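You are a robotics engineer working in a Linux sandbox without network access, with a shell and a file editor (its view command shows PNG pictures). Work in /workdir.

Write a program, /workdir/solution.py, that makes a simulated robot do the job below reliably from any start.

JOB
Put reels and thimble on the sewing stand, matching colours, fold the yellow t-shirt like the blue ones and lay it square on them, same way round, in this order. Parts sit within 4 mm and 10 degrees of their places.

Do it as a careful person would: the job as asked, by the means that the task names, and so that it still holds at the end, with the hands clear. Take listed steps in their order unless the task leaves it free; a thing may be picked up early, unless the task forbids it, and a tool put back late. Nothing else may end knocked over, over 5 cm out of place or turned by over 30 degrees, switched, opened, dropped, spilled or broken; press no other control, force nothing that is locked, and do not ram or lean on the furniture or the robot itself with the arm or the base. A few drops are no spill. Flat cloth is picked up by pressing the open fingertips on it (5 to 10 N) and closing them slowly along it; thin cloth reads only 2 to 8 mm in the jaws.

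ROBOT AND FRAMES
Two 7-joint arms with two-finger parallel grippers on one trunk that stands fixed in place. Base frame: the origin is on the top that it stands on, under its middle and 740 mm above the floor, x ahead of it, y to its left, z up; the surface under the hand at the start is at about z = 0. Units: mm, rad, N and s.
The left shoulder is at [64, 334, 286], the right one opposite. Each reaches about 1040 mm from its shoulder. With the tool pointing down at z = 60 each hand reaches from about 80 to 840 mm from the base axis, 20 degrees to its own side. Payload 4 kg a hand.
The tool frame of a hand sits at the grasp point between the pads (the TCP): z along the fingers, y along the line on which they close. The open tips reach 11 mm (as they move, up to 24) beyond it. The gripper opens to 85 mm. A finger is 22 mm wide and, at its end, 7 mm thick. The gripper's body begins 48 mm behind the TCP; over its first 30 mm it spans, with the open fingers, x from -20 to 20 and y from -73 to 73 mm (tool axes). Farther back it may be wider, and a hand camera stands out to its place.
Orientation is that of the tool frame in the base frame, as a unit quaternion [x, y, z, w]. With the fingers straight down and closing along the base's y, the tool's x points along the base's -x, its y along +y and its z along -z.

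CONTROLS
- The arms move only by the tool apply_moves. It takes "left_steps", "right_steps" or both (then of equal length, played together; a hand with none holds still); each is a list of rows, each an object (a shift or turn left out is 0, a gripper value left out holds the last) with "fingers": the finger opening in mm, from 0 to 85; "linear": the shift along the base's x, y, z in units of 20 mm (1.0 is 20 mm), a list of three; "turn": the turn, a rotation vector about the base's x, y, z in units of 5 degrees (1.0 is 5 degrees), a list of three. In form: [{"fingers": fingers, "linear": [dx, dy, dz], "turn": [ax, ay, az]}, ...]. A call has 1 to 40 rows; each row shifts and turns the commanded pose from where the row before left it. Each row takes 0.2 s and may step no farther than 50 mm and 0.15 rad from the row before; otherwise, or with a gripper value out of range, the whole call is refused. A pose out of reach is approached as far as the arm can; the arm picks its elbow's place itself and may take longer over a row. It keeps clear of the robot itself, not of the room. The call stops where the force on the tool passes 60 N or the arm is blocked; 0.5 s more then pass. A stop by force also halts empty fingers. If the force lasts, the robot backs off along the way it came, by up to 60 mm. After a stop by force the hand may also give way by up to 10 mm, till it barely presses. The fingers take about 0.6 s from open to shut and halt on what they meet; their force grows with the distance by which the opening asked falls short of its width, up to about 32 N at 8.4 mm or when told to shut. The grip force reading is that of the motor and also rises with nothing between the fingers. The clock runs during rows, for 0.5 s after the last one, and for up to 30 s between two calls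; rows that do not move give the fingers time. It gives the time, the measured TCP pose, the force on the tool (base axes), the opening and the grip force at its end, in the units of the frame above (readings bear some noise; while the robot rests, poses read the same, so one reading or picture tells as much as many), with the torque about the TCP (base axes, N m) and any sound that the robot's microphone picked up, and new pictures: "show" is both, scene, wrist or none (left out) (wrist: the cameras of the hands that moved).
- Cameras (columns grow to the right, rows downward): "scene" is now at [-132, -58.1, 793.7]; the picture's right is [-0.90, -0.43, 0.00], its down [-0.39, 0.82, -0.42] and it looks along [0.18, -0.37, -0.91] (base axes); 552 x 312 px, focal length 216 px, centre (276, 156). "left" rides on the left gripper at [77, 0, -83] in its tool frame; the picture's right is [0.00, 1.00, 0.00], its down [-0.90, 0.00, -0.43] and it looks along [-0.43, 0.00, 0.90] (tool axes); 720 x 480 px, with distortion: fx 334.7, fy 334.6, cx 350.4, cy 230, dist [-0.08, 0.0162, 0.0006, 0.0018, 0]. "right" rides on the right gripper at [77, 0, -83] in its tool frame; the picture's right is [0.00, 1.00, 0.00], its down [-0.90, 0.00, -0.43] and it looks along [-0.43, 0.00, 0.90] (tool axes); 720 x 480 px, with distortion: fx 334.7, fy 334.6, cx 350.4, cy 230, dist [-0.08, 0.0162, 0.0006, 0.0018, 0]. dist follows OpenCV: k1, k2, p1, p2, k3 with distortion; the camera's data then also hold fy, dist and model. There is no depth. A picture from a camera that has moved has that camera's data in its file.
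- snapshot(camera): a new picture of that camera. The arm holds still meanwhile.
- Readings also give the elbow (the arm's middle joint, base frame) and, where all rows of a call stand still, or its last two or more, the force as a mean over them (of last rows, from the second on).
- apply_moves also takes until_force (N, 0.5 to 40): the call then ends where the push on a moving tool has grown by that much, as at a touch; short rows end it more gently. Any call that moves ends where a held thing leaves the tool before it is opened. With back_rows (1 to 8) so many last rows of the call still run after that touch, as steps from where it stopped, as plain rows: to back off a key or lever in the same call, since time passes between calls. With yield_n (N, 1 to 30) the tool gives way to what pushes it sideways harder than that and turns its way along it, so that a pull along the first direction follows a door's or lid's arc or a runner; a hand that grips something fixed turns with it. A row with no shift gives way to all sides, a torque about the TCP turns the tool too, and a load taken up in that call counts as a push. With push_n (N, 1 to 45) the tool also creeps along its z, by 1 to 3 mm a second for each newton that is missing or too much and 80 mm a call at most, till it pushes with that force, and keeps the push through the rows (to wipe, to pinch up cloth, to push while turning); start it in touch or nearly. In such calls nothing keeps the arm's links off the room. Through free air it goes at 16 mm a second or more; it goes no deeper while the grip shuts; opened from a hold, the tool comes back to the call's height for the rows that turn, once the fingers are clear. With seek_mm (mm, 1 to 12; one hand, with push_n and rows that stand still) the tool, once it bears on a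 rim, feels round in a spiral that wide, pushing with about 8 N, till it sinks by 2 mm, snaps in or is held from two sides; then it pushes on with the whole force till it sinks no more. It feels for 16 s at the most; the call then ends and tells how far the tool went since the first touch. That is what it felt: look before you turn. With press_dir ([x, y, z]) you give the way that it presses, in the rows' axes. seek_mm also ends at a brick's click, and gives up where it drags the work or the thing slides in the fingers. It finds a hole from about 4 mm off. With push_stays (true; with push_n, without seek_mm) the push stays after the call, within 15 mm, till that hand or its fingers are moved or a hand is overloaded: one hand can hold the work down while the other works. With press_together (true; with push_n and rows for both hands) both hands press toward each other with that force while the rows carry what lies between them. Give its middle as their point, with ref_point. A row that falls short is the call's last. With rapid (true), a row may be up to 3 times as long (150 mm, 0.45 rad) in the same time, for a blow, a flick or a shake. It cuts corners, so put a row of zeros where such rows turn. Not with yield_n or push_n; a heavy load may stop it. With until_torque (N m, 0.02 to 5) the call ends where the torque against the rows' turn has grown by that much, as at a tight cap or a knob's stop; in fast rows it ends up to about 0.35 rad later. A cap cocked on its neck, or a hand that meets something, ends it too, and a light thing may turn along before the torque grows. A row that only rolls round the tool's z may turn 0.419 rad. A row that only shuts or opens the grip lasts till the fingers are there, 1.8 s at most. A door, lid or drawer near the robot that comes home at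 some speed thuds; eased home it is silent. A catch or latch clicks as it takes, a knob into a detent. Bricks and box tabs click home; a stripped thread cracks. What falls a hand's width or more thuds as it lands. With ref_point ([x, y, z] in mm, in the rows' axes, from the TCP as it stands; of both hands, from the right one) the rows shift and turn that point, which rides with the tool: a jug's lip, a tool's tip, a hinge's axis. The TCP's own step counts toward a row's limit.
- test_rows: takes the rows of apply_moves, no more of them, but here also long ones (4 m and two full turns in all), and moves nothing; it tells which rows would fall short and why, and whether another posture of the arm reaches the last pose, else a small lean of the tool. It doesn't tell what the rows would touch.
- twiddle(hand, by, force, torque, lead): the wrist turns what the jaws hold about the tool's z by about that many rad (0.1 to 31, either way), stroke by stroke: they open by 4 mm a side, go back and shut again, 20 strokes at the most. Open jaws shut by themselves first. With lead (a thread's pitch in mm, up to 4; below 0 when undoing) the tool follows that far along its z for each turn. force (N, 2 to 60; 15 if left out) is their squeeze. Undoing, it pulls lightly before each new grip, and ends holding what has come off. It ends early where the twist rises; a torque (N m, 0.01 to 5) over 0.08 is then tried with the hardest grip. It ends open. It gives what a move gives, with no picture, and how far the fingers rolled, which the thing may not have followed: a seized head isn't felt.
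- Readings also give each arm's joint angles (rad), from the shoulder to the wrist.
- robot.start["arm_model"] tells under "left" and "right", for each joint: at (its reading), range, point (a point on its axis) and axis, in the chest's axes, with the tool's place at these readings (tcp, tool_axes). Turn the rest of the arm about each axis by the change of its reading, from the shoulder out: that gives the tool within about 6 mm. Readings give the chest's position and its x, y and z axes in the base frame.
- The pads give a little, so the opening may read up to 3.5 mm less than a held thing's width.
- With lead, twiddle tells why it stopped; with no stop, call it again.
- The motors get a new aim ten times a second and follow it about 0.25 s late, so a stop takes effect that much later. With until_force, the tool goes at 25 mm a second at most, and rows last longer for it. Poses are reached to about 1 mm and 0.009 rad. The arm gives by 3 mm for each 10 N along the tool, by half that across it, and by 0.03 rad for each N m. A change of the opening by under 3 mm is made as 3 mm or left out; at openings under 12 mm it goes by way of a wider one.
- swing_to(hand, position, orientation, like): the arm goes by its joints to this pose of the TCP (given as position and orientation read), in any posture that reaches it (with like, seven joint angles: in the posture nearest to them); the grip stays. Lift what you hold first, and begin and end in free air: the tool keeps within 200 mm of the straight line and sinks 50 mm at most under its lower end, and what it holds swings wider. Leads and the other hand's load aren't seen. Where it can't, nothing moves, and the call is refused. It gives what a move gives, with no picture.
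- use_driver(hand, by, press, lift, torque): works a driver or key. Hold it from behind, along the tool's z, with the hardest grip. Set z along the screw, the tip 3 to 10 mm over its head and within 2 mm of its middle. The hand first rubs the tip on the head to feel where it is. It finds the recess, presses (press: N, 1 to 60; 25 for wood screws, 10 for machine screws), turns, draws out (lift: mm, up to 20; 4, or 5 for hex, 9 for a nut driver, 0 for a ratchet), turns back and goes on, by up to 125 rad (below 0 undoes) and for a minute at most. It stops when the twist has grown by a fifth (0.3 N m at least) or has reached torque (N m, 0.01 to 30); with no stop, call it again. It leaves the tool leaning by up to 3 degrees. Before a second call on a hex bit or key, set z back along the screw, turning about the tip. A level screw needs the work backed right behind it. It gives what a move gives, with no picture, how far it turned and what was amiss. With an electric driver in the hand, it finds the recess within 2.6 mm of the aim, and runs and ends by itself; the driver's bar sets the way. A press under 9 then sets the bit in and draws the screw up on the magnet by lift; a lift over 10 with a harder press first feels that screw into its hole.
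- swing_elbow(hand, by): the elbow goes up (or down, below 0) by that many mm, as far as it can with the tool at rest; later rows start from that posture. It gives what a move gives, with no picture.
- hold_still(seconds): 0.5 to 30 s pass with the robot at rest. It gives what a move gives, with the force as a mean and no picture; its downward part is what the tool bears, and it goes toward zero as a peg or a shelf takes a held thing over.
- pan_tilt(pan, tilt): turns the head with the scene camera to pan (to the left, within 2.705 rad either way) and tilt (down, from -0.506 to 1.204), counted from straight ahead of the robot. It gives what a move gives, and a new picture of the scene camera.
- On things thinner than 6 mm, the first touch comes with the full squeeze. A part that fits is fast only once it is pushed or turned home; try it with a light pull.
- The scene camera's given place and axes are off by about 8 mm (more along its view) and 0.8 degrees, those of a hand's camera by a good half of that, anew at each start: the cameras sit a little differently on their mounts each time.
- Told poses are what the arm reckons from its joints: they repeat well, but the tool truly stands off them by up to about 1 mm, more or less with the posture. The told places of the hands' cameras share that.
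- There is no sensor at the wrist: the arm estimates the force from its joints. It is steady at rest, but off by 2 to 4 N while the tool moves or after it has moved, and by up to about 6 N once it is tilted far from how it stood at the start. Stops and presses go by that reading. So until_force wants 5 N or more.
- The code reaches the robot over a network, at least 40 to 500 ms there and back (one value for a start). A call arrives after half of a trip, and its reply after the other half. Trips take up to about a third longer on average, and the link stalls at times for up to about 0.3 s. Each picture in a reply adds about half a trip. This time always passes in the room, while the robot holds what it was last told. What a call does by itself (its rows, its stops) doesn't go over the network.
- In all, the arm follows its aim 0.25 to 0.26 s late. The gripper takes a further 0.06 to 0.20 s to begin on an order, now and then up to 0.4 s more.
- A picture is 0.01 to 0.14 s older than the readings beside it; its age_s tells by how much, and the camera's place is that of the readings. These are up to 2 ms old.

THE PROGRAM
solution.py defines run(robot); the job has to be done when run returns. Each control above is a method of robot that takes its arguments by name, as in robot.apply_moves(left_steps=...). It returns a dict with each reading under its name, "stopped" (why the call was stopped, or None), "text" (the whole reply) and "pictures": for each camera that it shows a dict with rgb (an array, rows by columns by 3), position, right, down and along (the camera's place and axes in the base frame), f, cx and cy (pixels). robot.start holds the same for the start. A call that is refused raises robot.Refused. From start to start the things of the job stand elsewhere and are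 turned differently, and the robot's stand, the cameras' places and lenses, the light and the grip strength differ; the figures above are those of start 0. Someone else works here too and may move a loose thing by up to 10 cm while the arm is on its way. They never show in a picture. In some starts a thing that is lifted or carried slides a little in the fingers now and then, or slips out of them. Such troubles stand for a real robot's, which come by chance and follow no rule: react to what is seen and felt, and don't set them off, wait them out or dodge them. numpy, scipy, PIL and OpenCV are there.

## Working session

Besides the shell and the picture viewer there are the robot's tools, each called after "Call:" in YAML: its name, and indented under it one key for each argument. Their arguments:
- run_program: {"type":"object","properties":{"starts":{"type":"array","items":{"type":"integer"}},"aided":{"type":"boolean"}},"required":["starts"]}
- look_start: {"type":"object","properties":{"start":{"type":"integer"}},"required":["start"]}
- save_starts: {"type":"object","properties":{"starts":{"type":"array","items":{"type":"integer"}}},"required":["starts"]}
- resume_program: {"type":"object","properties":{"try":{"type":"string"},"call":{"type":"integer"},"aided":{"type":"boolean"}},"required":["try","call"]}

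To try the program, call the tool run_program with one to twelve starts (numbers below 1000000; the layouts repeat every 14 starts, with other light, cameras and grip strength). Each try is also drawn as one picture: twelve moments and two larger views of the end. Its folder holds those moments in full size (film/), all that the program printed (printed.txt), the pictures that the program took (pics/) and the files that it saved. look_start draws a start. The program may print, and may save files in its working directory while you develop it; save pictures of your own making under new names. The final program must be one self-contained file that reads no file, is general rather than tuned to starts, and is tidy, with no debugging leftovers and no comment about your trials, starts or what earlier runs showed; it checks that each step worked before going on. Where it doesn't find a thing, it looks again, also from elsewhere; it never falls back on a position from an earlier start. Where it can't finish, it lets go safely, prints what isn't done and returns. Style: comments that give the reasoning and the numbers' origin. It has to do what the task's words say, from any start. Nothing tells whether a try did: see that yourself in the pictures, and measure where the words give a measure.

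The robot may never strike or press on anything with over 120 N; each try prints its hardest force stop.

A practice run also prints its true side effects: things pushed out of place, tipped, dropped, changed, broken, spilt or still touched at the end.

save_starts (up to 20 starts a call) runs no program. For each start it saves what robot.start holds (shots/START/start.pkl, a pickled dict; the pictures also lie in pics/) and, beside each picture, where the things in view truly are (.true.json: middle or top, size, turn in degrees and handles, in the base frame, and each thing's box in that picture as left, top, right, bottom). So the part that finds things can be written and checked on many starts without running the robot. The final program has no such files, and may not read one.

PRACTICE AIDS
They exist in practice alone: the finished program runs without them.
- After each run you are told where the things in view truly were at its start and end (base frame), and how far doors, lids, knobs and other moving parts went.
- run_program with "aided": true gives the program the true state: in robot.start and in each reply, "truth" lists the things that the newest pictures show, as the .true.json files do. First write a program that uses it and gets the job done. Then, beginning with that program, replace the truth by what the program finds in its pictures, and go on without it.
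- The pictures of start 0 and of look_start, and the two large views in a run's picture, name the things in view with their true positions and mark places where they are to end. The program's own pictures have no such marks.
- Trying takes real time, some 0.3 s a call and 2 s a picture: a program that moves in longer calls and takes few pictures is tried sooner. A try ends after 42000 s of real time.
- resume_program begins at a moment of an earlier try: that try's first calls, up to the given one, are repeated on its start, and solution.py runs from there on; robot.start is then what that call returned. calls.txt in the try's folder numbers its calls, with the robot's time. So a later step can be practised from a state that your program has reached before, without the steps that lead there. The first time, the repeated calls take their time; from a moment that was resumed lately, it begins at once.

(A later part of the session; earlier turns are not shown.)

```bash
cd /workdir; ls; wc -l src/*.py exp/*.py tools/*; cat src/a_base.py src/b_motion.py
```

```text
__pycache__
exp
old
pics
runs
shots
solution.py
src
start0
tools
     103 src/a_base.py
     358 src/b_motion.py
     226 src/c_camera.py
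     288 src/d_find.py
     107 src/e_scene.py
     271 src/f_parts.py
      76 src/g_outline.py
     145 src/h_pair.py
     157 src/i_shirt.py
      53 src/z_dev.py
      35 exp/c1.py
      50 exp/c2.py
      20 exp/common.py
      19 exp/e1.py
      20 exp/e2.py
      42 exp/e3.py
      36 exp/e4.py
      50 exp/e5.py
      52 exp/e6.py
     148 exp/e7.py
     149 exp/e8.py
     142 exp/olddev.py
      44 exp/r1.py
      27 exp/r2.py
      14 exp/s1.py
      14 tools/cmatch.py
      12 tools/collars.py
  158906 tools/cset.pkl
      14 tools/cset.py
       4 tools/dry.py
      49 tools/dryc.py
      13 tools/ends.py
      64 tools/fake.py
      14 tools/lib.py
      38 tools/mfix.py
       3 tools/mk.sh
      23 tools/mont.py
      54 tools/ortho.py
      13 tools/peek.py
      12 tools/wdraw.py
      13 tools/world.py
     165 tools/worlds.pkl
  162043 total
from collections import namedtuple
from contextlib import suppress
from copy import copy

import cv2
import numpy as np
from scipy import ndimage
from scipy.optimize import least_squares, linear_sum_assignment
from scipy.spatial import cKDTree
from scipy.spatial.transform import Rotation as Rot

HANDS = ("left", "right")
OTHER = {"left": "right", "right": "left"}
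SIDE = {"left": 1, "right": -1}
X, Y, UP = np.eye(3)


class Trouble(Exception):
    """A step did not work out; the caller looks again and starts it anew."""


# ---------------------------------------------------------------- geometry

def vec(*values):
    return np.array(values, float)


def norm(v):
    return np.linalg.norm(v, axis=-1)


def unit(v):
    v = np.asarray(v, float)
    return v / (norm(v)[..., None] + 1e-12)


def at(p, z=0.0):
    """The point over or under p at height z."""
    return vec(p[0], p[1], z)


def wrap(angle):
    return (angle + np.pi) % (2 * np.pi) - np.pi


def bearing(v):
    return np.arctan2(v[1], v[0])


def toward(angle):
    return vec(np.cos(angle), np.sin(angle), 0)


def pointing(yaw, pitch):
    return np.stack([np.cos(yaw) * np.cos(pitch), np.sin(yaw) * np.cos(pitch), np.sin(pitch)], -1)


def turn(axis, angle):
    return Rot.from_rotvec(unit(axis) * angle).as_matrix()


def turn_between(first, second):
    """Rotation vector, in base axes, that takes one orientation to another."""
    return Rot.from_matrix(second @ first.T).as_rotvec()


def tool_axes(fingers, camera):
    """Orientation with the fingers along one direction and the camera to the side of another."""
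    z = unit(fingers)
    x = unit(camera - z * (z @ camera))
    return np.stack([x, np.cross(z, x), z], 1)


def ring(radius, z=0.0, count=12):
    angles = np.arange(count) * 2 * np.pi / count
    return np.stack([radius * np.cos(angles), radius * np.sin(angles), np.full(count, z, float)], 1)


def combinations(*ranges):
    """One row for each way to take a value from every range."""
    return np.stack(np.meshgrid(*ranges, indexing="ij"), -1).reshape(-1, len(ranges)).astype(float)


def placed(points, poses):
    """The points of a thing that stands at (x, y, yaw); for many poses, one set for each."""
    points, poses = np.asarray(points, float), np.asarray(poses, float)
    x, y, yaw = (poses[..., k].reshape(poses.shape[:-1] + (1,) * (points.ndim - 1)) for k in range(3))
    u, v, w = np.moveaxis(points, -1, 0)
    return np.stack([x + u * np.cos(yaw) - v * np.sin(yaw), y + u * np.sin(yaw) + v * np.cos(yaw), w + 0 * x], -1)


def cheapest(options):
    return min(options, key=lambda option: option[0])


def climb(score, start, spans, rounds=4):
    """The best of ever finer grids about `start`, and its score."""
    steps = combinations(*[(0, -0.5, 0.5, -1, 1) if span else (0,) for span in spans]) * spans
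    for k in range(rounds):
        trials = start + steps * 0.45 ** k
        values = score(trials)
        start = trials[values.argmax()]
    return start, values.max()


# ---------------------------------------------------------------- the arms

TIP = 24.0          # shut fingertips reach this far beyond the TCP (data sheet)
BITE = 17.0         # pinched cloth sits this far beyond the TCP, just inside the tips

# A waypoint: the point `reach` mm along the fingers goes to p.  R is the wished
# orientation; `firm` weighs it about the tool's x, y and z, so that a hand that
# is far out or close to its own base may lean where the step allows it.
Key = namedtuple("Key", "p R fingers firm reach", defaults=(None, None, (1, 1, 1), 0.0))
EXACT = (40, 40, 40)


def finger_reach(opening):
    """How far the tips stand beyond the TCP: they swing on an arc, from 24 mm shut to 11 mm open."""
    return TIP - 13.0 * (opening / 85.0) ** 2.5


class Arm:
    """Kinematics from robot.start["arm_model"], with balls for the arm's bulk."""

    # (link, height in the upright arm above the shoulder, radius), sized from pictures of the arm
    LINK_BALLS = ((1, 105, 50), (1, 210, 48), (2, 315, 48), (2, 421, 58),
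                  (3, 525, 46), (3, 630, 42), (4, 735, 48), (5, 810, 42))
    # (x, y, z in the tool frame, radius): flange, its sensor head, gripper body,
    # knuckles, hand camera and, last, the fingers
    TOOL_BALLS = ((0, 0, -165, 44), (55, 25, -165, 24), (55, -25, -165, 24), (-35, 0, -125, 30),
                  (0, 0, -100, 42), (0, 42, -62, 24), (0, -42, -62, 24), (82, 0, -93, 28),
                  (0, 0, -25, 24), (0, 0, 8, 15))

    def __init__(self, hand, model, chest):
        self.side = SIDE[hand]
        self.limits = np.array(model["range"], float)
        self.rest = np.array(model["at"], float)
        self.points = np.array(model["point"]) + chest
        self.cross = np.array([np.cross(np.eye(3), a) for a in unit(model["axis"])])
        self.tcp = np.array(model["tcp"]) + chest
        self.axes = Rot.from_matrix(np.array(model["tool_axes"]).T).as_matrix()
        self.shoulder = at(self.points[0], self.points[1, 2])
        R, t = (a[0] for a in self._links(np.zeros((1, 7))))
        self.link = np.array([b[0] for b in self.LINK_BALLS] + [6] * len(self.TOOL_BALLS))
        self.radius = np.array([b[-1] for b in self.LINK_BALLS + self.TOOL_BALLS], float)
        self.centres = np.array([R[k].T @ (self.shoulder + h * UP - t[k]) for k, h, _ in self.LINK_BALLS]
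                                + [self.tcp + self.axes @ b[:3] for b in self.TOOL_BALLS])

    def _links(self, Q):
        angle = (Q - self.rest)[:, :, None, None]
        R = np.eye(3) + np.sin(angle) * self.cross + (1 - np.cos(angle)) * (self.cross @ self.cross)
        t = self.points[..., None] - R @ self.points[..., None]
        for k in range(1, 7):
            t[:, k] = R[:, k - 1] @ t[:, k] + t[:, k - 1]
            R[:, k] = R[:, k - 1] @ R[:, k]
        return R, t[..., 0]

    def poses(self, Q):
        """TCP, tool axes and ball centres for each row of joint angles."""
        R, t = self._links(Q)
        balls = (R[:, self.link] @ self.centres[..., None])[..., 0] + t[:, self.link]
        return R[:, 6] @ self.tcp + t[:, 6], R[:, 6] @ self.axes, balls

    def pose(self, q):
        return tuple(a[0] for a in self.poses(q[None]))

    def elbow_up(self, tcp, R):
        """Closed-form posture with the elbow on top; it ignores the links' 12 mm offsets."""
        upper, fore, hand = (norm(a - b) for a, b in ((self.points[3], self.points[1]),
                                                      (self.points[5], self.points[3]),
                                                      (self.tcp, self.points[5])))
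        wrist = tcp - hand * R[:, 2] - self.shoulder
        bend = np.arccos(np.clip((wrist @ wrist - upper ** 2 - fore ** 2) / (2 * upper * fore), -0.8, 0.9))
        lift = (np.arctan2(norm(wrist[:2]), wrist[2])
                - np.arctan2(fore * np.sin(bend), upper + fore * np.cos(bend)))
        W = turn(Y, -lift - bend) @ turn(UP, -bearing(wrist)) @ R * (-1, -1, 1)
        q = vec(-self.side * bearing(wrist), lift, 0, bend, self.side * np.arctan2(W[1, 2], W[0, 2]),
                np.arccos(np.clip(W[2, 2], -1, 1)), self.side * np.arctan2(W[2, 1], -W[2, 0]))
        return np.clip(q, *self.limits.T)


class Room:
    """What the arms keep off: the top, upright cylinders on it, and walls."""

    def __init__(self, arms):
        # x, y, radius, height: the head's mast with its bracket, and the arms' feet
        self.fixed = [(0, 0, 35, 900), (35, 0, 45, 120)] + [(*a.shoulder[:2], 55, 340) for a in arms]
        self.things = {}
        self.low, self.high = vec(-2000, -2000), vec(2000, 2000)

    def gap(self, points):
        posts = np.array(self.fixed + [c for group in self.things.values() for c in group], float)
        out = norm(points[..., None, :2] - posts[:, :2]) - posts[:, 2]
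        over = points[..., None, 2] - posts[:, 3]
        gap = np.hypot(np.maximum(out, 0), np.maximum(over, 0)) + np.minimum(np.maximum(out, over), 0)
        walls = np.minimum(points[..., :2] - self.low, self.high - points[..., :2])
        return np.minimum(gap.min(-1), walls.min(-1))


class Body:
    """The robot's newest readings, and moves through waypoints for one hand or both."""

    CLEARANCE = 14.0
    # Kept from each joint's ends, because the robot places the elbow a little
    # differently from this model.  The upper arm stays off the vertical, the
    # elbow off the stretched arm, and the wrist bends one way only.
    SPARE = np.array([(0.3, 0.3), (2.42, 0.3), (0.5, 0.5), (0.35, 0.1), (0.3, 0.3), (2.4, 0.1), (0.2, 0.2)])

    def __init__(self, robot):
        self.robot = robot
        self.state = dict(robot.start)
        chest = vec(*self.state["chest position"])
        self.arm = {h: Arm(h, self.state["arm_model"][h], chest) for h in HANDS}
        self.room = Room(self.arm.values())
        self.jammed = set()

    def call(self, control, **arguments):
        reply = getattr(self.robot, control)(**arguments)
        self.state.update(reply)
        return reply

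    def position(self, hand, reach=0.0):
        return vec(*self.state[hand + "_position"]) + reach * self.axes(hand)[:, 2]

    def axes(self, hand):
        return Rot.from_quat(self.state[hand + "_orientation"]).as_matrix()

    def joints(self, hand):
        return vec(*self.state[hand + "_joint angles"])

    def opening(self, hand):
        return self.state[hand + "_grip_width"]

    def force(self, hand):
        return vec(*self.state[hand + "_ft_force"])

    def _strain(self, hand, Q, key, other):
        """Weighted misfits of the postures Q for a waypoint; `other` holds the other arm's balls."""
        arm = self.arm[hand]
        tcp, R, balls = arm.poses(Q)
        twist = Rot.from_matrix(key.R.T @ R).as_rotvec()
        low, high = arm.limits[:, 0] + self.SPARE[:, 0], arm.limits[:, 1] - self.SPARE[:, 1]
        gap = self.room.gap(balls)
        gap[:, :-2] = np.minimum(gap[:, :-2], balls[:, :-2, 2] + 6)
        gap[:, [0, -2, -1]] = np.inf  # the arm is joined to its foot, and the fingers are meant to touch
        tool = slice(len(arm.LINK_BALLS), None)
        own = norm(balls[:, tool, None] - balls[:, None, :3]) - arm.radius[:3]
        gap[:, tool] = np.minimum(gap[:, tool], own.min(-1))
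        crowding = [np.maximum(self.CLEARANCE + arm.radius - gap, 0)]
        if other is not None:
            apart = (norm(balls[:, :, None] - other) - arm.radius).min(-1)
            crowding.append(np.maximum(self.CLEARANCE + 10 + arm.radius - apart, 0))
        return np.hstack([0.5 * (tcp + key.reach * R[:, :, 2] - key.p), twist * key.firm,
                          30 * (np.maximum(Q - high, 0) + np.minimum(Q - low, 0)),
                          1.5 * Q[:, 2:3] * (0.25 + np.abs(np.sin(Q[:, 1:2]))), 0.12 * np.hstack(crowding)])

    def _settle(self, hand, q, key, other, rounds):
        """Damped Gauss-Newton steps on the strain; gives the posture and its cost."""
        probe = np.vstack([np.zeros(7), 1e-4 * np.eye(7)])
        shares = vec(0, 0.1, 0.3, 0.6, 1)[:, None]
        for _ in range(rounds):
            strain = self._strain(hand, q + probe, key, other)
            slope = (strain[1:] - strain[0]) / 1e-4
            step = -np.linalg.solve(slope @ slope.T + 0.02 * np.eye(7), slope @ strain[0])
            trials = q + shares * step * min(1, 0.4 / (np.abs(step).max() + 1e-9))
            # The position weighs so much that each trial is first pulled back onto it.
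            tcp, R, _ = self.arm[hand].poses(trials)
            aim = strain[0, :3] + (trials - q) @ slope[:, :3]
            trials += (aim - 0.5 * (tcp + key.reach * R[:, :, 2] - key.p)) @ np.linalg.pinv(slope[:, :3], 0.02)
            costs = (self._strain(hand, trials, key, other) ** 2).sum(1)
            q, cost = trials[costs.argmin()], costs.min()
            if costs[0] - cost < 1e-4:
                break
        return q, cost

    def posture(self, hand, key, near=None, other=None, rounds=20):
        """The best posture for a waypoint and its cost: about the square of the lean it needs, in rad."""
        seeds = [self.arm[hand].elbow_up(key.p - key.reach * key.R[:, 2], key.R)]
        if near is not None and np.abs(near - seeds[0]).max() > 0.7:
            seeds.append(near)
        found = [self._settle(hand, q, key, other, rounds) for q in seeds]
        travel = [0 if near is None else 0.01 * norm(q - near) ** 2 for q, _ in found]
        return found[np.argmin([cost + way for (_, cost), way in zip(found, travel)])]

    def balls(self, hand, q=None):
        return self.arm[hand].pose(self.joints(hand) if q is None else q)[2]

    def _postures(self, starts, keys):
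        """Postures of both arms at a waypoint for each hand that moves, and what they cost."""
        ends, costs = dict(starts), {}
        for h in keys:
            ends[h] = self.posture(h, keys[h], starts[h])[0]
        for h in list(keys) * len(keys):
            ends[h], costs[h] = self._settle(h, ends[h], keys[h], self.balls(OTHER[h], ends[OTHER[h]]), 6)
        return ends, sum(costs.values())

    def effort(self, ways, bound=np.inf):
        """How awkward a plan is, up to a bound.  Beyond its first waypoint the wrist must not have to unwind."""
        postures, total = {h: self.joints(h) for h in HANDS}, 0.0
        for index, keys in enumerate(zip(*ways.values())):
            if total > bound:
                break
            ends, cost = self._postures(postures, dict(zip(ways, keys)))
            travel = max(np.abs(ends[h] - postures[h]).max() for h in ways)
            total += cost + 0.01 * travel ** 2 + 50 * (index > 0 and travel > np.pi)
            total += 0.003 * sum(ends[h][6] ** 2 for h in ways)
            postures = ends
        return total

    def _leg(self, starts, keys, step):
        """Postures, row by row, on the straight way from the postures `starts` to a waypoint for each hand."""
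        ends = self._postures(starts, keys)[0]
        ways, count = {}, 1
        for h, key in keys.items():
            tcp, R, _ = self.arm[h].pose(starts[h])
            p, spin = tcp + key.reach * R[:, 2], turn_between(R, self.arm[h].pose(ends[h])[1])
            # The shortest turn may run the wrist into its stop; then the joints show the way.
            halfway = self.arm[h].pose((starts[h] + ends[h]) / 2)[1]
            by_joints = norm(turn_between(turn(spin, norm(spin) / 2) @ R, halfway)) > 0.5
            ways[h] = p, R, spin, by_joints
            angle = np.abs(ends[h] - starts[h]).max() if by_joints else norm(spin)
            count = int(max(count, np.ceil(norm(key.p - p) / step), np.ceil(angle / 0.13)))
        now, track = dict(starts), []
        for share in np.arange(1, count + 1) / count:
            for h, (p, R, spin, by_joints) in ways.items():
                wish = (self.arm[h].pose(starts[h] + share * (ends[h] - starts[h]))[1] if by_joints
                        else turn(spin, share * norm(spin)) @ R)
                key = keys[h]._replace(p=p + share * (keys[h].p - p), R=wish, firm=np.maximum(keys[h].firm, 3))
                now[h] = self._settle(h, now[h] + (ends[h] - starts[h]) / count, key,
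                                      self.balls(OTHER[h], now[OTHER[h]]), 3)[0]
            track.append(dict(now))
        return track

    def rows(self, ways, step=45.0):
        """Rows for apply_moves that take each hand through its list of waypoints."""
        postures = {h: self.joints(h) for h in HANDS}
        last = {h: (self.position(h), self.axes(h)) for h in ways}
        rows = {h: [] for h in ways}
        for keys in zip(*ways.values()):
            keys = {h: k if k.R is not None else k._replace(R=last[h][1]) for h, k in zip(ways, keys)}
            origin = {h: last[h][0] + k.reach * last[h][1][:, 2] for h, k in keys.items()}
            track = self._leg(postures, keys, step)
            for index, postures in enumerate(track):
                steps = {}
                for h, key in keys.items():
                    R = self.arm[h].pose(postures[h])[1]
                    if index == len(track) - 1 and norm(turn_between(R, key.R)) < 0.01:
                        R = key.R
                    tcp = origin[h] + (index + 1) / len(track) * (key.p - origin[h]) - key.reach * R[:, 2]
                    steps[h] = tcp - last[h][0], turn_between(last[h][1], R)
                    last[h] = tcp, R
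                # A row may step 50 mm and 0.15 rad, in units of 20 mm and 5 degrees.
                parts = int(max(max(norm(s) / 49.5, norm(w) / 0.149) for s, w in steps.values())) + 1
                for h, (shift, spin) in steps.items():
                    row = {"linear": (shift / parts / 20).tolist(), "turn": (np.degrees(spin) / parts / 5).tolist()}
                    if keys[h].fingers is not None:
                        row["fingers"] = float(keys[h].fingers)
                    rows[h] += [row] * parts
        return rows

    def play(self, rows, show="none", **options):
        """Runs rows, at most 40 or about 70 degrees of turning to a call; a stop not asked for is a trouble."""
        count = len(next(iter(rows.values())))
        turning = max(sum(norm(row.get("turn", [0])) for row in r) for r in rows.values())
        for some in np.array_split(np.arange(count), max(-(-count // 40), round(turning / 14))):
            for hand in rows if turning > 1 else ():
                self.raise_elbow(hand)
            reply = self.call("apply_moves", **{h + "_steps": [r[k] for k in some] for h, r in rows.items()},
                              show=show if some[-1] == count - 1 else "none", **options)
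            if reply["stopped"]:
                self.jammed.update(h for h in rows if "blocked" in reply["stopped"])
                if "until_force" not in options and "push_n" not in options:
                    raise Trouble(reply["stopped"])
                break
        return reply

    def raise_elbow(self, hand):
        """Turns of the tool swing the elbow sideways, while the plans count on it being within 10 cm of the top."""
        q = self.joints(hand)
        if abs(q[2]) * (0.25 + abs(np.sin(q[1]))) > 0.42:
            self.call("swing_elbow", hand=hand, by=150)

    def move(self, ways, step=45.0, **options):
        ways = {h: [way] if isinstance(way, Key) else way for h, way in ways.items()}
        reply = self.play(self.rows(ways, step), **options)
        for h, way in ways.items():
            if not reply["stopped"] and norm(self.position(h, way[-1].reach) - way[-1].p) > 25:
                self.jammed.add(h)
                raise Trouble(f"the {h} hand did not get where it should")
        return reply

    def _snags(self, hand, way):
        """How deep the arm would cut into a margin of 6 mm around anything, row by row."""
        arm, postures, depths = self.arm[hand], {h: self.joints(h) for h in HANDS}, []
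        other = self.balls(OTHER[hand])
        for key in way:
            for postures in self._leg(postures, {hand: key}, 45.0):
                balls = self.balls(hand, postures[hand])
                gap = np.minimum(self.room.gap(balls), (norm(balls[:, None] - other) - arm.radius).min(1))
                # The robot's own guard stops a hand some 35 mm sooner at the foot of its arm.
                foot = norm(balls[:, :2] - arm.shoulder[:2]) - 90 + np.maximum(balls[:, 2] - 340, 0)
                gap[len(arm.LINK_BALLS):] = np.minimum(gap, foot)[len(arm.LINK_BALLS):]
                depths.append(np.maximum(arm.radius + 6 - gap, 0)[1:].max())
        return depths

    def travel(self, hand, *keys, **options):
        """A move that goes round whatever stands in the straight way to its first waypoint."""
        here, goal = self.position(hand), keys[0].p
        halfway = self.arm[hand].pose((self.joints(hand) + self.posture(hand, keys[0])[0]) / 2)
        aside, best = unit(np.cross(UP, goal - here)), ([], self._snags(hand, keys[:1]))
        vias = [at(halfway[0], max(here[2], goal[2])), at(halfway[0], 380)]
        for via in vias + [(here + goal) / 2 + d * aside + 40 * UP for d in (110, -110, 240, -240)]:
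            if any(best[1]):
                detour = [Key(via, halfway[1], keys[0].fingers)]
                best = min(best, (detour, self._snags(hand, detour + [keys[0]])), key=lambda way: sum(way[1]))
        if max(best[1]) > max(best[1][0], min(best[1][-1], 35), 16):  # the balls are 10 mm bulkier than the arm
            raise Trouble(f"there is no free way for the {hand} hand")
        return self.move({hand: best[0] + list(keys)}, **options)

    def rest(self, hand, outward=0.1, reach=450, height=380):
        way = toward(SIDE[hand] * outward)
        return Key(at(self.arm[hand].shoulder + reach * way, height), tool_axes(-UP, way))

    def make_way(self, hand, keys):
        """Takes the other arm out of the room that this one needs at these waypoints."""
        other, radius = OTHER[hand], self.arm[hand].radius
        needed = np.array([self.balls(hand, self.posture(hand, key)[0]) for key in keys])

        def gap(q):
            return (norm(needed[:, :, None] - self.balls(other, q)) - radius - radius[:, None]).min()

        if gap(None) < 110:
            rests = [self.rest(other, a, *place) for a in (-0.3, 0.1, 0.5, 0.9) for place in ((300, 450), (450, 380))]
            costs = [cost + max(130 - gap(q), 0) / 100 + 0.01 * norm(q - self.joints(other))
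                     for q, cost in (self.posture(other, rest, other=self.balls(hand)) for rest in rests)]
            self.travel(other, rests[np.argmin(costs)])

    def unjam(self):
        """Brings an arm that rows could not move on back to rest by its joints."""
        while self.jammed:
            hand = self.jammed.pop()
            rest = self.rest(hand)
            for _ in range(3):
                away = 25 * unit(at(self.position(hand) - self.arm[hand].shoulder)) + 35 * UP
                self.call("apply_moves", **{hand + "_steps": [{"linear": (away / 20).tolist()}] * 2})
                with suppress(self.robot.Refused):
                    self.call("swing_to", hand=hand, position=rest.p.tolist(), like=self.posture(hand, rest)[0].tolist(),
                              orientation=Rot.from_matrix(rest.R).as_quat().tolist())
                    break

    def shift(self, shifts, step=45.0, fingers=None, **options):
        """A straight move of each hand by its own vector, without a turn."""
        count = int(max(norm(s) for s in shifts.values()) / step) + 1
        grip = {} if fingers is None else {"fingers": float(fingers)}
        return self.play({h: [{"linear": (s / count / 20).tolist(), **grip}] * count
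                          for h, s in shifts.items()}, **options)

    def grip(self, hands, *openings):
        """Takes the fingers through the openings given, a row for each."""
        return self.play({h: [{"fingers": float(w)} for w in openings] for h in hands})
```

```bash
cd /workdir; cat src/c_camera.py src/e_scene.py
```

```text
# ---------------------------------------------------------------- cameras

# What a pixel shows, as bits so that a test can allow several; 0 is a hidden pixel.
GREY, DARK, WOOD, BROWN, RED, GREEN, BLUE, YELLOW = (1 << k for k in range(8))
ANY = 255


def kinds(colour):
    """Sorts colours by limits that lie midway between those of the things of the job."""
    red, green, light = np.moveaxis(colour, -1, 0)
    woody = (red > 0.09) & (red + green > 0.24)
    yellow = (green - 1.5 * red > 0.24) & (red > -0.05) & (green > 0.3)  # cloth and brass: less red than wood
    return np.uint8(np.select(
        [green < -0.22, red - green > 0.3, yellow, (red < -0.12) & (green > 0.02),
         woody & (light > -0.25), woody, light < -0.6],
        [BLUE, RED, YELLOW, GREEN, WOOD, BROWN, DARK], GREY))


def sample(image, uv):
    """Bilinear samples of a picture at an array of (column, row) pairs."""
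    grid = np.float32(uv).reshape(len(uv), -1, 2)
    values = cv2.remap(image, grid, None, cv2.INTER_LINEAR, borderMode=cv2.BORDER_REPLICATE)
    return values.reshape(uv.shape[:-1] + image.shape[2:])


def outline(corners, spacing, closed=True):
    """Evenly spread points along a polygon, and the direction of the edge at each."""
    corners = np.asarray(corners, float)
    points, directions = [], []
    for a, b in zip(corners, np.roll(corners, -1, 0) if closed else corners[1:]):
        count = max(int(round(norm(b - a) / spacing)), 1)
        points += [a + (b - a) * (k + 0.5) / count for k in range(count)]
        directions += [unit(b - a)] * count
    return np.array(points), np.array(directions)


class View:
    """A picture with its camera's pose and lens."""

    def __init__(self, picture):
        self.rgb = np.float32(picture["rgb"])
        self.eye = vec(*picture["position"])
        self.R = Rot.from_matrix(np.array([picture[k] for k in ("right", "down", "along")]).T).as_matrix()
        self.focal = vec(picture["f"], picture.get("fy", picture["f"]))
        self.centre = vec(picture["cx"], picture["cy"])
        self.dist = vec(*picture.get("dist", [0] * 5))
        # Colours are kept as log(R/G), log(G/B) and log brightness, each taken
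        # against the picture's grey parts: that removes colour cast and exposure.
        logs = np.log(cv2.GaussianBlur(self.rgb, (0, 0), 0.8) + 4)
        self.colour = np.dstack([logs[..., 0] - logs[..., 1], logs[..., 1] - logs[..., 2], logs.max(2)])
        some = self.colour[::4, ::4].reshape(-1, 3)
        grey = some[(np.abs(some[:, :2]).max(1) < 0.25) & (some[:, 2] > np.percentile(some[:, 2], 30))]
        self.colour -= np.median(grey, 0) if len(grey) > 200 else np.float32([0, 0, 4.9])
        self.kinds = np.pad(kinds(self.colour)[3:-3, 3:-3], 3)

    def corrected(self, fix):
        """The same picture from a camera that is shifted by fix[:3] and turned by fix[3:] in its own axes."""
        view = copy(self)
        view.eye = self.eye + self.R @ fix[:3]
        view.R = self.R @ Rot.from_rotvec(fix[3:]).as_matrix()
        return view

    def _bend(self, xy):
        k1, k2, p1, p2, k3 = self.dist
        x, y = xy[..., 0], xy[..., 1]
        r = np.minimum(x * x + y * y, 4)  # the polynomial only holds inside the picture
        radial = r * (k1 + r * (k2 + r * k3))
        return np.stack([x * radial + 2 * p1 * x * y + p2 * (r + 2 * x * x),
                         y * radial + 2 * p2 * x * y + p1 * (r + 2 * y * y)], -1)

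    def project(self, points):
        local = (points - self.eye) @ self.R
        xy = np.clip(local[..., :2] / np.maximum(local[..., 2:], 1e-3), -8, 8)
        return (xy + self._bend(xy)) * self.focal + self.centre

    def rays(self, uv):
        xy = bent = (np.asarray(uv, float) - self.centre) / self.focal
        for _ in range(6):
            xy = bent - self._bend(xy)
        return unit(np.concatenate([xy, np.ones_like(xy[..., :1])], -1) @ self.R.T)

    def ground(self, uv, z=0.0):
        """The points at height z that these pixels show."""
        rays = self.rays(uv)
        return self.eye + rays * (z - self.eye[2]) / np.minimum(rays[..., 2:], -0.05)

    def shows(self, uv):
        """The kind of each pixel."""
        height, width = self.kinds.shape
        return self.kinds[np.clip(np.int32(uv[..., 1] + 0.5), 0, height - 1),
                          np.clip(np.int32(uv[..., 0] + 0.5), 0, width - 1)]

    def cover(self, corners):
        """Hides what lies behind a convex thing."""
        ahead = corners[(corners - self.eye) @ self.R[:, 2] > 5]
        if len(ahead) > 2:
            cv2.fillConvexPoly(self.kinds, cv2.convexHull(np.int32(self.project(ahead))), 0)

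    def hide(self, centres, radii):
        """Hides what lies behind a chain of balls."""
        depth = (centres - self.eye) @ self.R[:, 2]
        ring = np.array([toward(a) for a in np.arange(0, 6.2, 0.5)])
        for k in range(len(centres) - 1):
            if depth[k:k + 2].min() > 40:
                rims = [c + r * ring @ tool_axes(c - self.eye, self.R[:, 0]).T
                        for c, r in zip(centres[k:k + 2], radii[k:k + 2])]
                self.cover(np.vstack(rims))


# A hand camera is off by about 4.5 mm and 0.45 degrees (data sheet).
MOUNT_ERROR = vec(4.5, 4.5, 6, 0.008, 0.008, 0.008)
# Edges of one wide-open finger in the tool frame, each running so that the lighter
# side is on the same hand.  The finger is 22 mm wide and 7 mm thick, stands
# 42.5 mm off the axis and ends 11 mm beyond the TCP; its corners are rounded by
# about 0.7 mm.  The first three edges frame its light flank beside 2 mm of rubber;
# the others are the rubber's outline.
PAD_EDGES = (((10.3, 49.8, -0.6), (10.3, 49.8, -24.6)), ((10.3, 49, -25.6), (10.3, 45, -25.6)),
             ((10.3, 44.55, -24.6), (10.3, 44.55, 7.4)),
             ((6.3, 42.5, 10.4), (-6.7, 42.5, 10.4)), ((-11, 42.7, 4.4), (-11, 42.7, -24.6)))


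def mount_fix(view, light, tcp, R):
    """How a hand camera truly sits, from where the dark pads are in `light`, its mean log picture."""
    share = np.linspace(0, 1, 10)[:, None]
    edges = np.array([vec(*a) + share * (vec(*b) - a) for a, b in PAD_EDGES])
    pads = [tcp + (edges * (1, side, 1)) @ R.T for side in (1, -1)]

    def refine(fix):
        for span, step in ((42, 1.0), (4, 0.25), (1.5, 0.125)):
            shifts = np.mgrid[-span:span + step:step, -span:span + step:step].reshape(2, -1).T[:, None]
            found, total = [], 0
            for side, pad in zip((1, -1), pads):
                uv = view.corrected(fix).project(pad)
                outward = (side * unit(np.gradient(uv, axis=1))[..., ::-1] * (-1, 1)).reshape(-1, 2)
                spots = uv.reshape(-1, 2) + shifts
                contrast = sample(light, spots + 1.2 * outward) - sample(light, spots - 1.2 * outward)
                scores = (contrast / np.sqrt(np.abs(contrast) + 0.05)).sum(1)
                found.append(spots[scores.argmax()].mean(0))
                total += scores.max()

            def misfit(x):
                shown = [view.corrected(x * MOUNT_ERROR).project(pad).mean((0, 1)) for pad in pads]
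                return np.append((np.array(shown) - found) / 0.4, x)

            fix = least_squares(misfit, fix / MOUNT_ERROR).x * MOUNT_ERROR
        return -total, fix

    # A shift along the view changes the pads' size, which sliding the edges about cannot undo.
    return cheapest(refine(vec(0, 0, along, 0, 0, 0)) for along in (-10, 0, 10))[1]


class Eyes:
    """Takes pictures, corrects the hand cameras' poses and masks the robot itself."""

    def __init__(self, body):
        self.body = body
        self.lights = {h: [] for h in HANDS}
        self.fix = {h: np.zeros(6) for h in HANDS}
        self.leaflet = np.zeros((0, 3))
        for hand in HANDS:
            self.view(hand, body.state["pictures"][hand])

    def look(self, camera):
        return self.view(camera, self.body.call("snapshot", camera=camera)["pictures"][camera])

    def view(self, camera, picture):
        body, view = self.body, View(picture)
        if camera in HANDS:
            tcp, R, half = body.position(camera), body.axes(camera), body.opening(camera) / 2
            if half > 42 and len(self.lights[camera]) < 6:
                # In the mean of several pictures the background blurs and the pads stay sharp.
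                self.lights[camera].append(view.colour[..., 2])
                self.fix[camera] = mount_fix(view, np.mean(self.lights[camera], 0), tcp, R)
            view = view.corrected(self.fix[camera])
            for side in (1, -1):
                finger = np.array([(0, half + 4, finger_reach(2 * half) - 6), (0, half + 7, -22),
                                   (0, half + 10, -40), (0, 50, -70), (0, 0, -75)])
                view.hide(tcp + (finger * (1, side, 1)) @ R.T, (13, 15, 20, 30, 36))
            view.kinds[430:] = 0
        for hand, arm in body.arm.items():
            balls = body.balls(hand)
            chain = [0, 3, 6] if hand == camera else [0, 3, 6, 8, 12, 15, 13, 14, 16, 17]
            view.hide(np.vstack([at(arm.shoulder, 30), arm.shoulder, balls[chain]]),
                      np.append((50, 55), arm.radius[chain] + 12))
        view.hide(np.array([(25, 0, 40), (20, 0, 110), (0, 0, 200), (0, 0, 450), (0, 0, 650)]), (62, 58, 34, 34, 34))
        view.cover(self.leaflet)
        return view


class Plan:
    """A view from straight above, put together from pictures, of what lies at one height."""

    def __init__(self, views, middle, half, cell=2.0, z=4.0):
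        self.cell, self.z = cell, z
        self.corner = middle[:2] - half
        counts = np.int_(2 * np.broadcast_to(half, 2) / cell)
        self.points = self.world(np.mgrid[:counts[0], :counts[1]].T)
        self.colour = np.zeros(self.points.shape, np.float32)
        best = np.zeros(self.points.shape[:2])
        for view in views:
            uv = view.project(self.points)
            sharpness = view.focal[0] * (view.eye[2] - z) ** 2 / norm(self.points - view.eye) ** 3
            sharpness *= view.shows(uv) > 0
            self.colour[sharpness > best] = sample(view.colour, uv)[sharpness > best]
            best = np.maximum(best, sharpness)
        self.kinds = kinds(self.colour) * (best > 0)

    def world(self, cells):
        xy = self.corner + self.cell * np.asarray(cells, float)
        return np.concatenate([xy, np.full_like(xy[..., :1], self.z)], -1)

    def cells(self, points):
        return (points[..., :2] - self.corner) / self.cell

    def patch(self, mask):
        """The largest connected part of a mask, without holes."""
        labels, count = ndimage.label(ndimage.binary_opening(mask))
        if not count:
            return labels > 0
        return ndimage.binary_fill_holes(labels == np.bincount(labels[labels > 0]).argmax())

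    def contour(self, mask):
        found = cv2.findContours(np.uint8(mask), cv2.RETR_EXTERNAL, cv2.CHAIN_APPROX_NONE)[0]
        return self.world(max(found, key=len)[:, 0])


# ---------------------------------------------------------------- the survey

YAWS = np.arange(16) * np.pi / 8
DOWN = tool_axes(-UP, X)
CAMERA = vec(77, 0, -83)    # a hand camera's place in its tool frame


def leaning(yaw, lean=0.0):
    """Fingers down with the camera toward `yaw`; a lean swings the fingers to the camera's side and lifts it."""
    return turn(UP, yaw) @ turn(Y, -lean) @ DOWN


def viewpoint(spot, R, angle, distance, fingers=None):
    """The hand's place from which its camera sees a spot this far off the fingers' direction."""
    return Key(spot - R @ (CAMERA + distance * vec(-np.sin(angle), 0, np.cos(angle))), R, fingers)


def grip_cost(body, hand, key):
    """How awkward a grip is for the arm, and for the open fingers between other things."""
    q, cost = body.posture(hand, key, rounds=6)
    pads = key.p + np.outer((0.5, -0.5), (key.fingers + 8) * key.R[:, 1])
    return cost + 0.01 * q[6] ** 2 + 0.005 * (np.maximum(22 - body.room.gap(pads), 0) ** 2).sum()


class Scene:
    """The robot with what it knows of the top and the larger things on it."""

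    def __init__(self, robot):
        self.body = Body(robot)
        self.eyes = Eyes(self.body)
        self.table = None

    def explore(self):
        """Finds the top with the head alone, so that the hands know where they may go to look closer."""
        room = self.body.room
        sweep = [self.eyes.view("scene", self.body.call("pan_tilt", pan=pan, tilt=1.15)["pictures"]["scene"])
                 for pan in (-1.1, 1.1, 0)]
        self.table = Table(sweep)
        room.low, room.high = self.table.walls
        views = self.survey()
        self.table = Table(sweep + views)
        room.low, room.high = self.table.walls
        leaflet = find_leaflet(sweep + views, self.table)
        if leaflet is not None:
            # Its print shows a stand and reels, so it is masked in every picture.
            self.eyes.leaflet = placed(LEAFLET_BULK, leaflet)
            rows = ((25, 30, 75), (75, 35, 170), (150, 50, 270))  # from the foot: distance, radius, height
            room.things["leaflet"] = [(*placed((along, back, 0), leaflet)[:2], radius, height)
                                      for back, radius, height in rows for along in range(-180, 181, 45)]
            for view in views:
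                view.cover(self.eyes.leaflet)
        self.note_cloth(views)
        return views

    def survey(self, variant=0):
        """Pictures of the whole top from four places along it; each variant looks from other sides."""
        (_, right), (front, left) = self.table.edges
        x = np.clip(front - 110, 330, 400) - (0, 50, 50, -60)[variant % 4]
        stations = np.linspace(left - 190, right + 190, 4)
        views = []
        for ys in (stations[1::2], stations[::2]):
            yaw = (0, 1.1, -1.1, 0)[variant % 4]
            lean = 0.45 - np.arctan2(x + CAMERA[0] - self.table.middle[0], 500) if yaw == 0 else 0.15
            reply = self.body.move({h: Key(vec(x, y, 420), leaning(yaw, lean), 85) for h, y in zip(HANDS, ys)},
                                   show="wrist")
            views += [self.eyes.view(h, reply["pictures"][h]) for h in HANDS]
        return views

    def note_cloth(self, views):
        """Tells the planner where the shirts lie."""
        plan = Plan(views, self.table.middle, np.ptp(self.table.edges, axis=0) / 2, cell=6.0, z=20.0)
        for name, kind, height in (("pile", BLUE, 45), ("shirt", YELLOW, 65)):
            patch = plan.patch(plan.kinds == kind)
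            if patch.any():
                rim = plan.contour(patch)[::4]
                self.body.room.things[name] = [(*(p + 12 * unit(rim.mean(0) - p))[:2], 15, height) for p in rim]

    def open_spot(self, hand, near):
        """A place on the bare top, in easy reach of a hand and not far from a point."""
        spots = self.table.spots(20)
        free = np.minimum(self.body.room.gap(spots), self.table.inside(spots) + 30)
        stretch = np.abs(norm(spots - at(self.body.arm[hand].shoulder)) - 420)
        return spots[np.argmin(0.3 * stretch + 0.05 * norm(spots - near) - np.minimum(free, 110))]

    def look_from(self, hand, *keys):
        return self.eyes.view(hand, self.body.travel(hand, *keys, show="wrist")["pictures"][hand])

    def look_at(self, spot, slant, distance, sides=YAWS, aims=(0.45, 0.15)):
        """A picture of a spot, `slant` rad off the vertical, from as near to one of some sides as an arm can."""
        options = []
        for hand in sorted(HANDS, key=lambda h: norm(self.body.arm[h].shoulder - spot)):
            if not options or cheapest(options)[0] > 0.6:
                for yaw in sides[0] + YAWS[::2]:
                    for R, angle in zip((leaning(yaw, aims[0] - slant), leaning(yaw + np.pi, aims[1] + slant)), aims):
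                        key = viewpoint(spot, R, angle, distance, 85)
                        cost = grip_cost(self.body, hand, key) + 0.5 * np.abs(wrap(yaw - vec(*sides))).min() ** 2
                        options.append((cost + 0.02 * norm(turn_between(self.body.axes(hand), R)), hand, key))
        _, hand, key = cheapest(options)
        self.body.make_way(hand, [key])
        return self.look_from(hand, key)

    def overlook(self, spot):
        """A picture from each hand; together they show 36 by 100 cm about a spot, clear of the fingers."""
        reply = self.body.move({h: viewpoint(at(spot) + SIDE[h] * 140 * Y, DOWN, 0.2, 470, 85) for h in HANDS}, show="wrist")
        return [self.eyes.view(h, reply["pictures"][h]) for h in HANDS]
```

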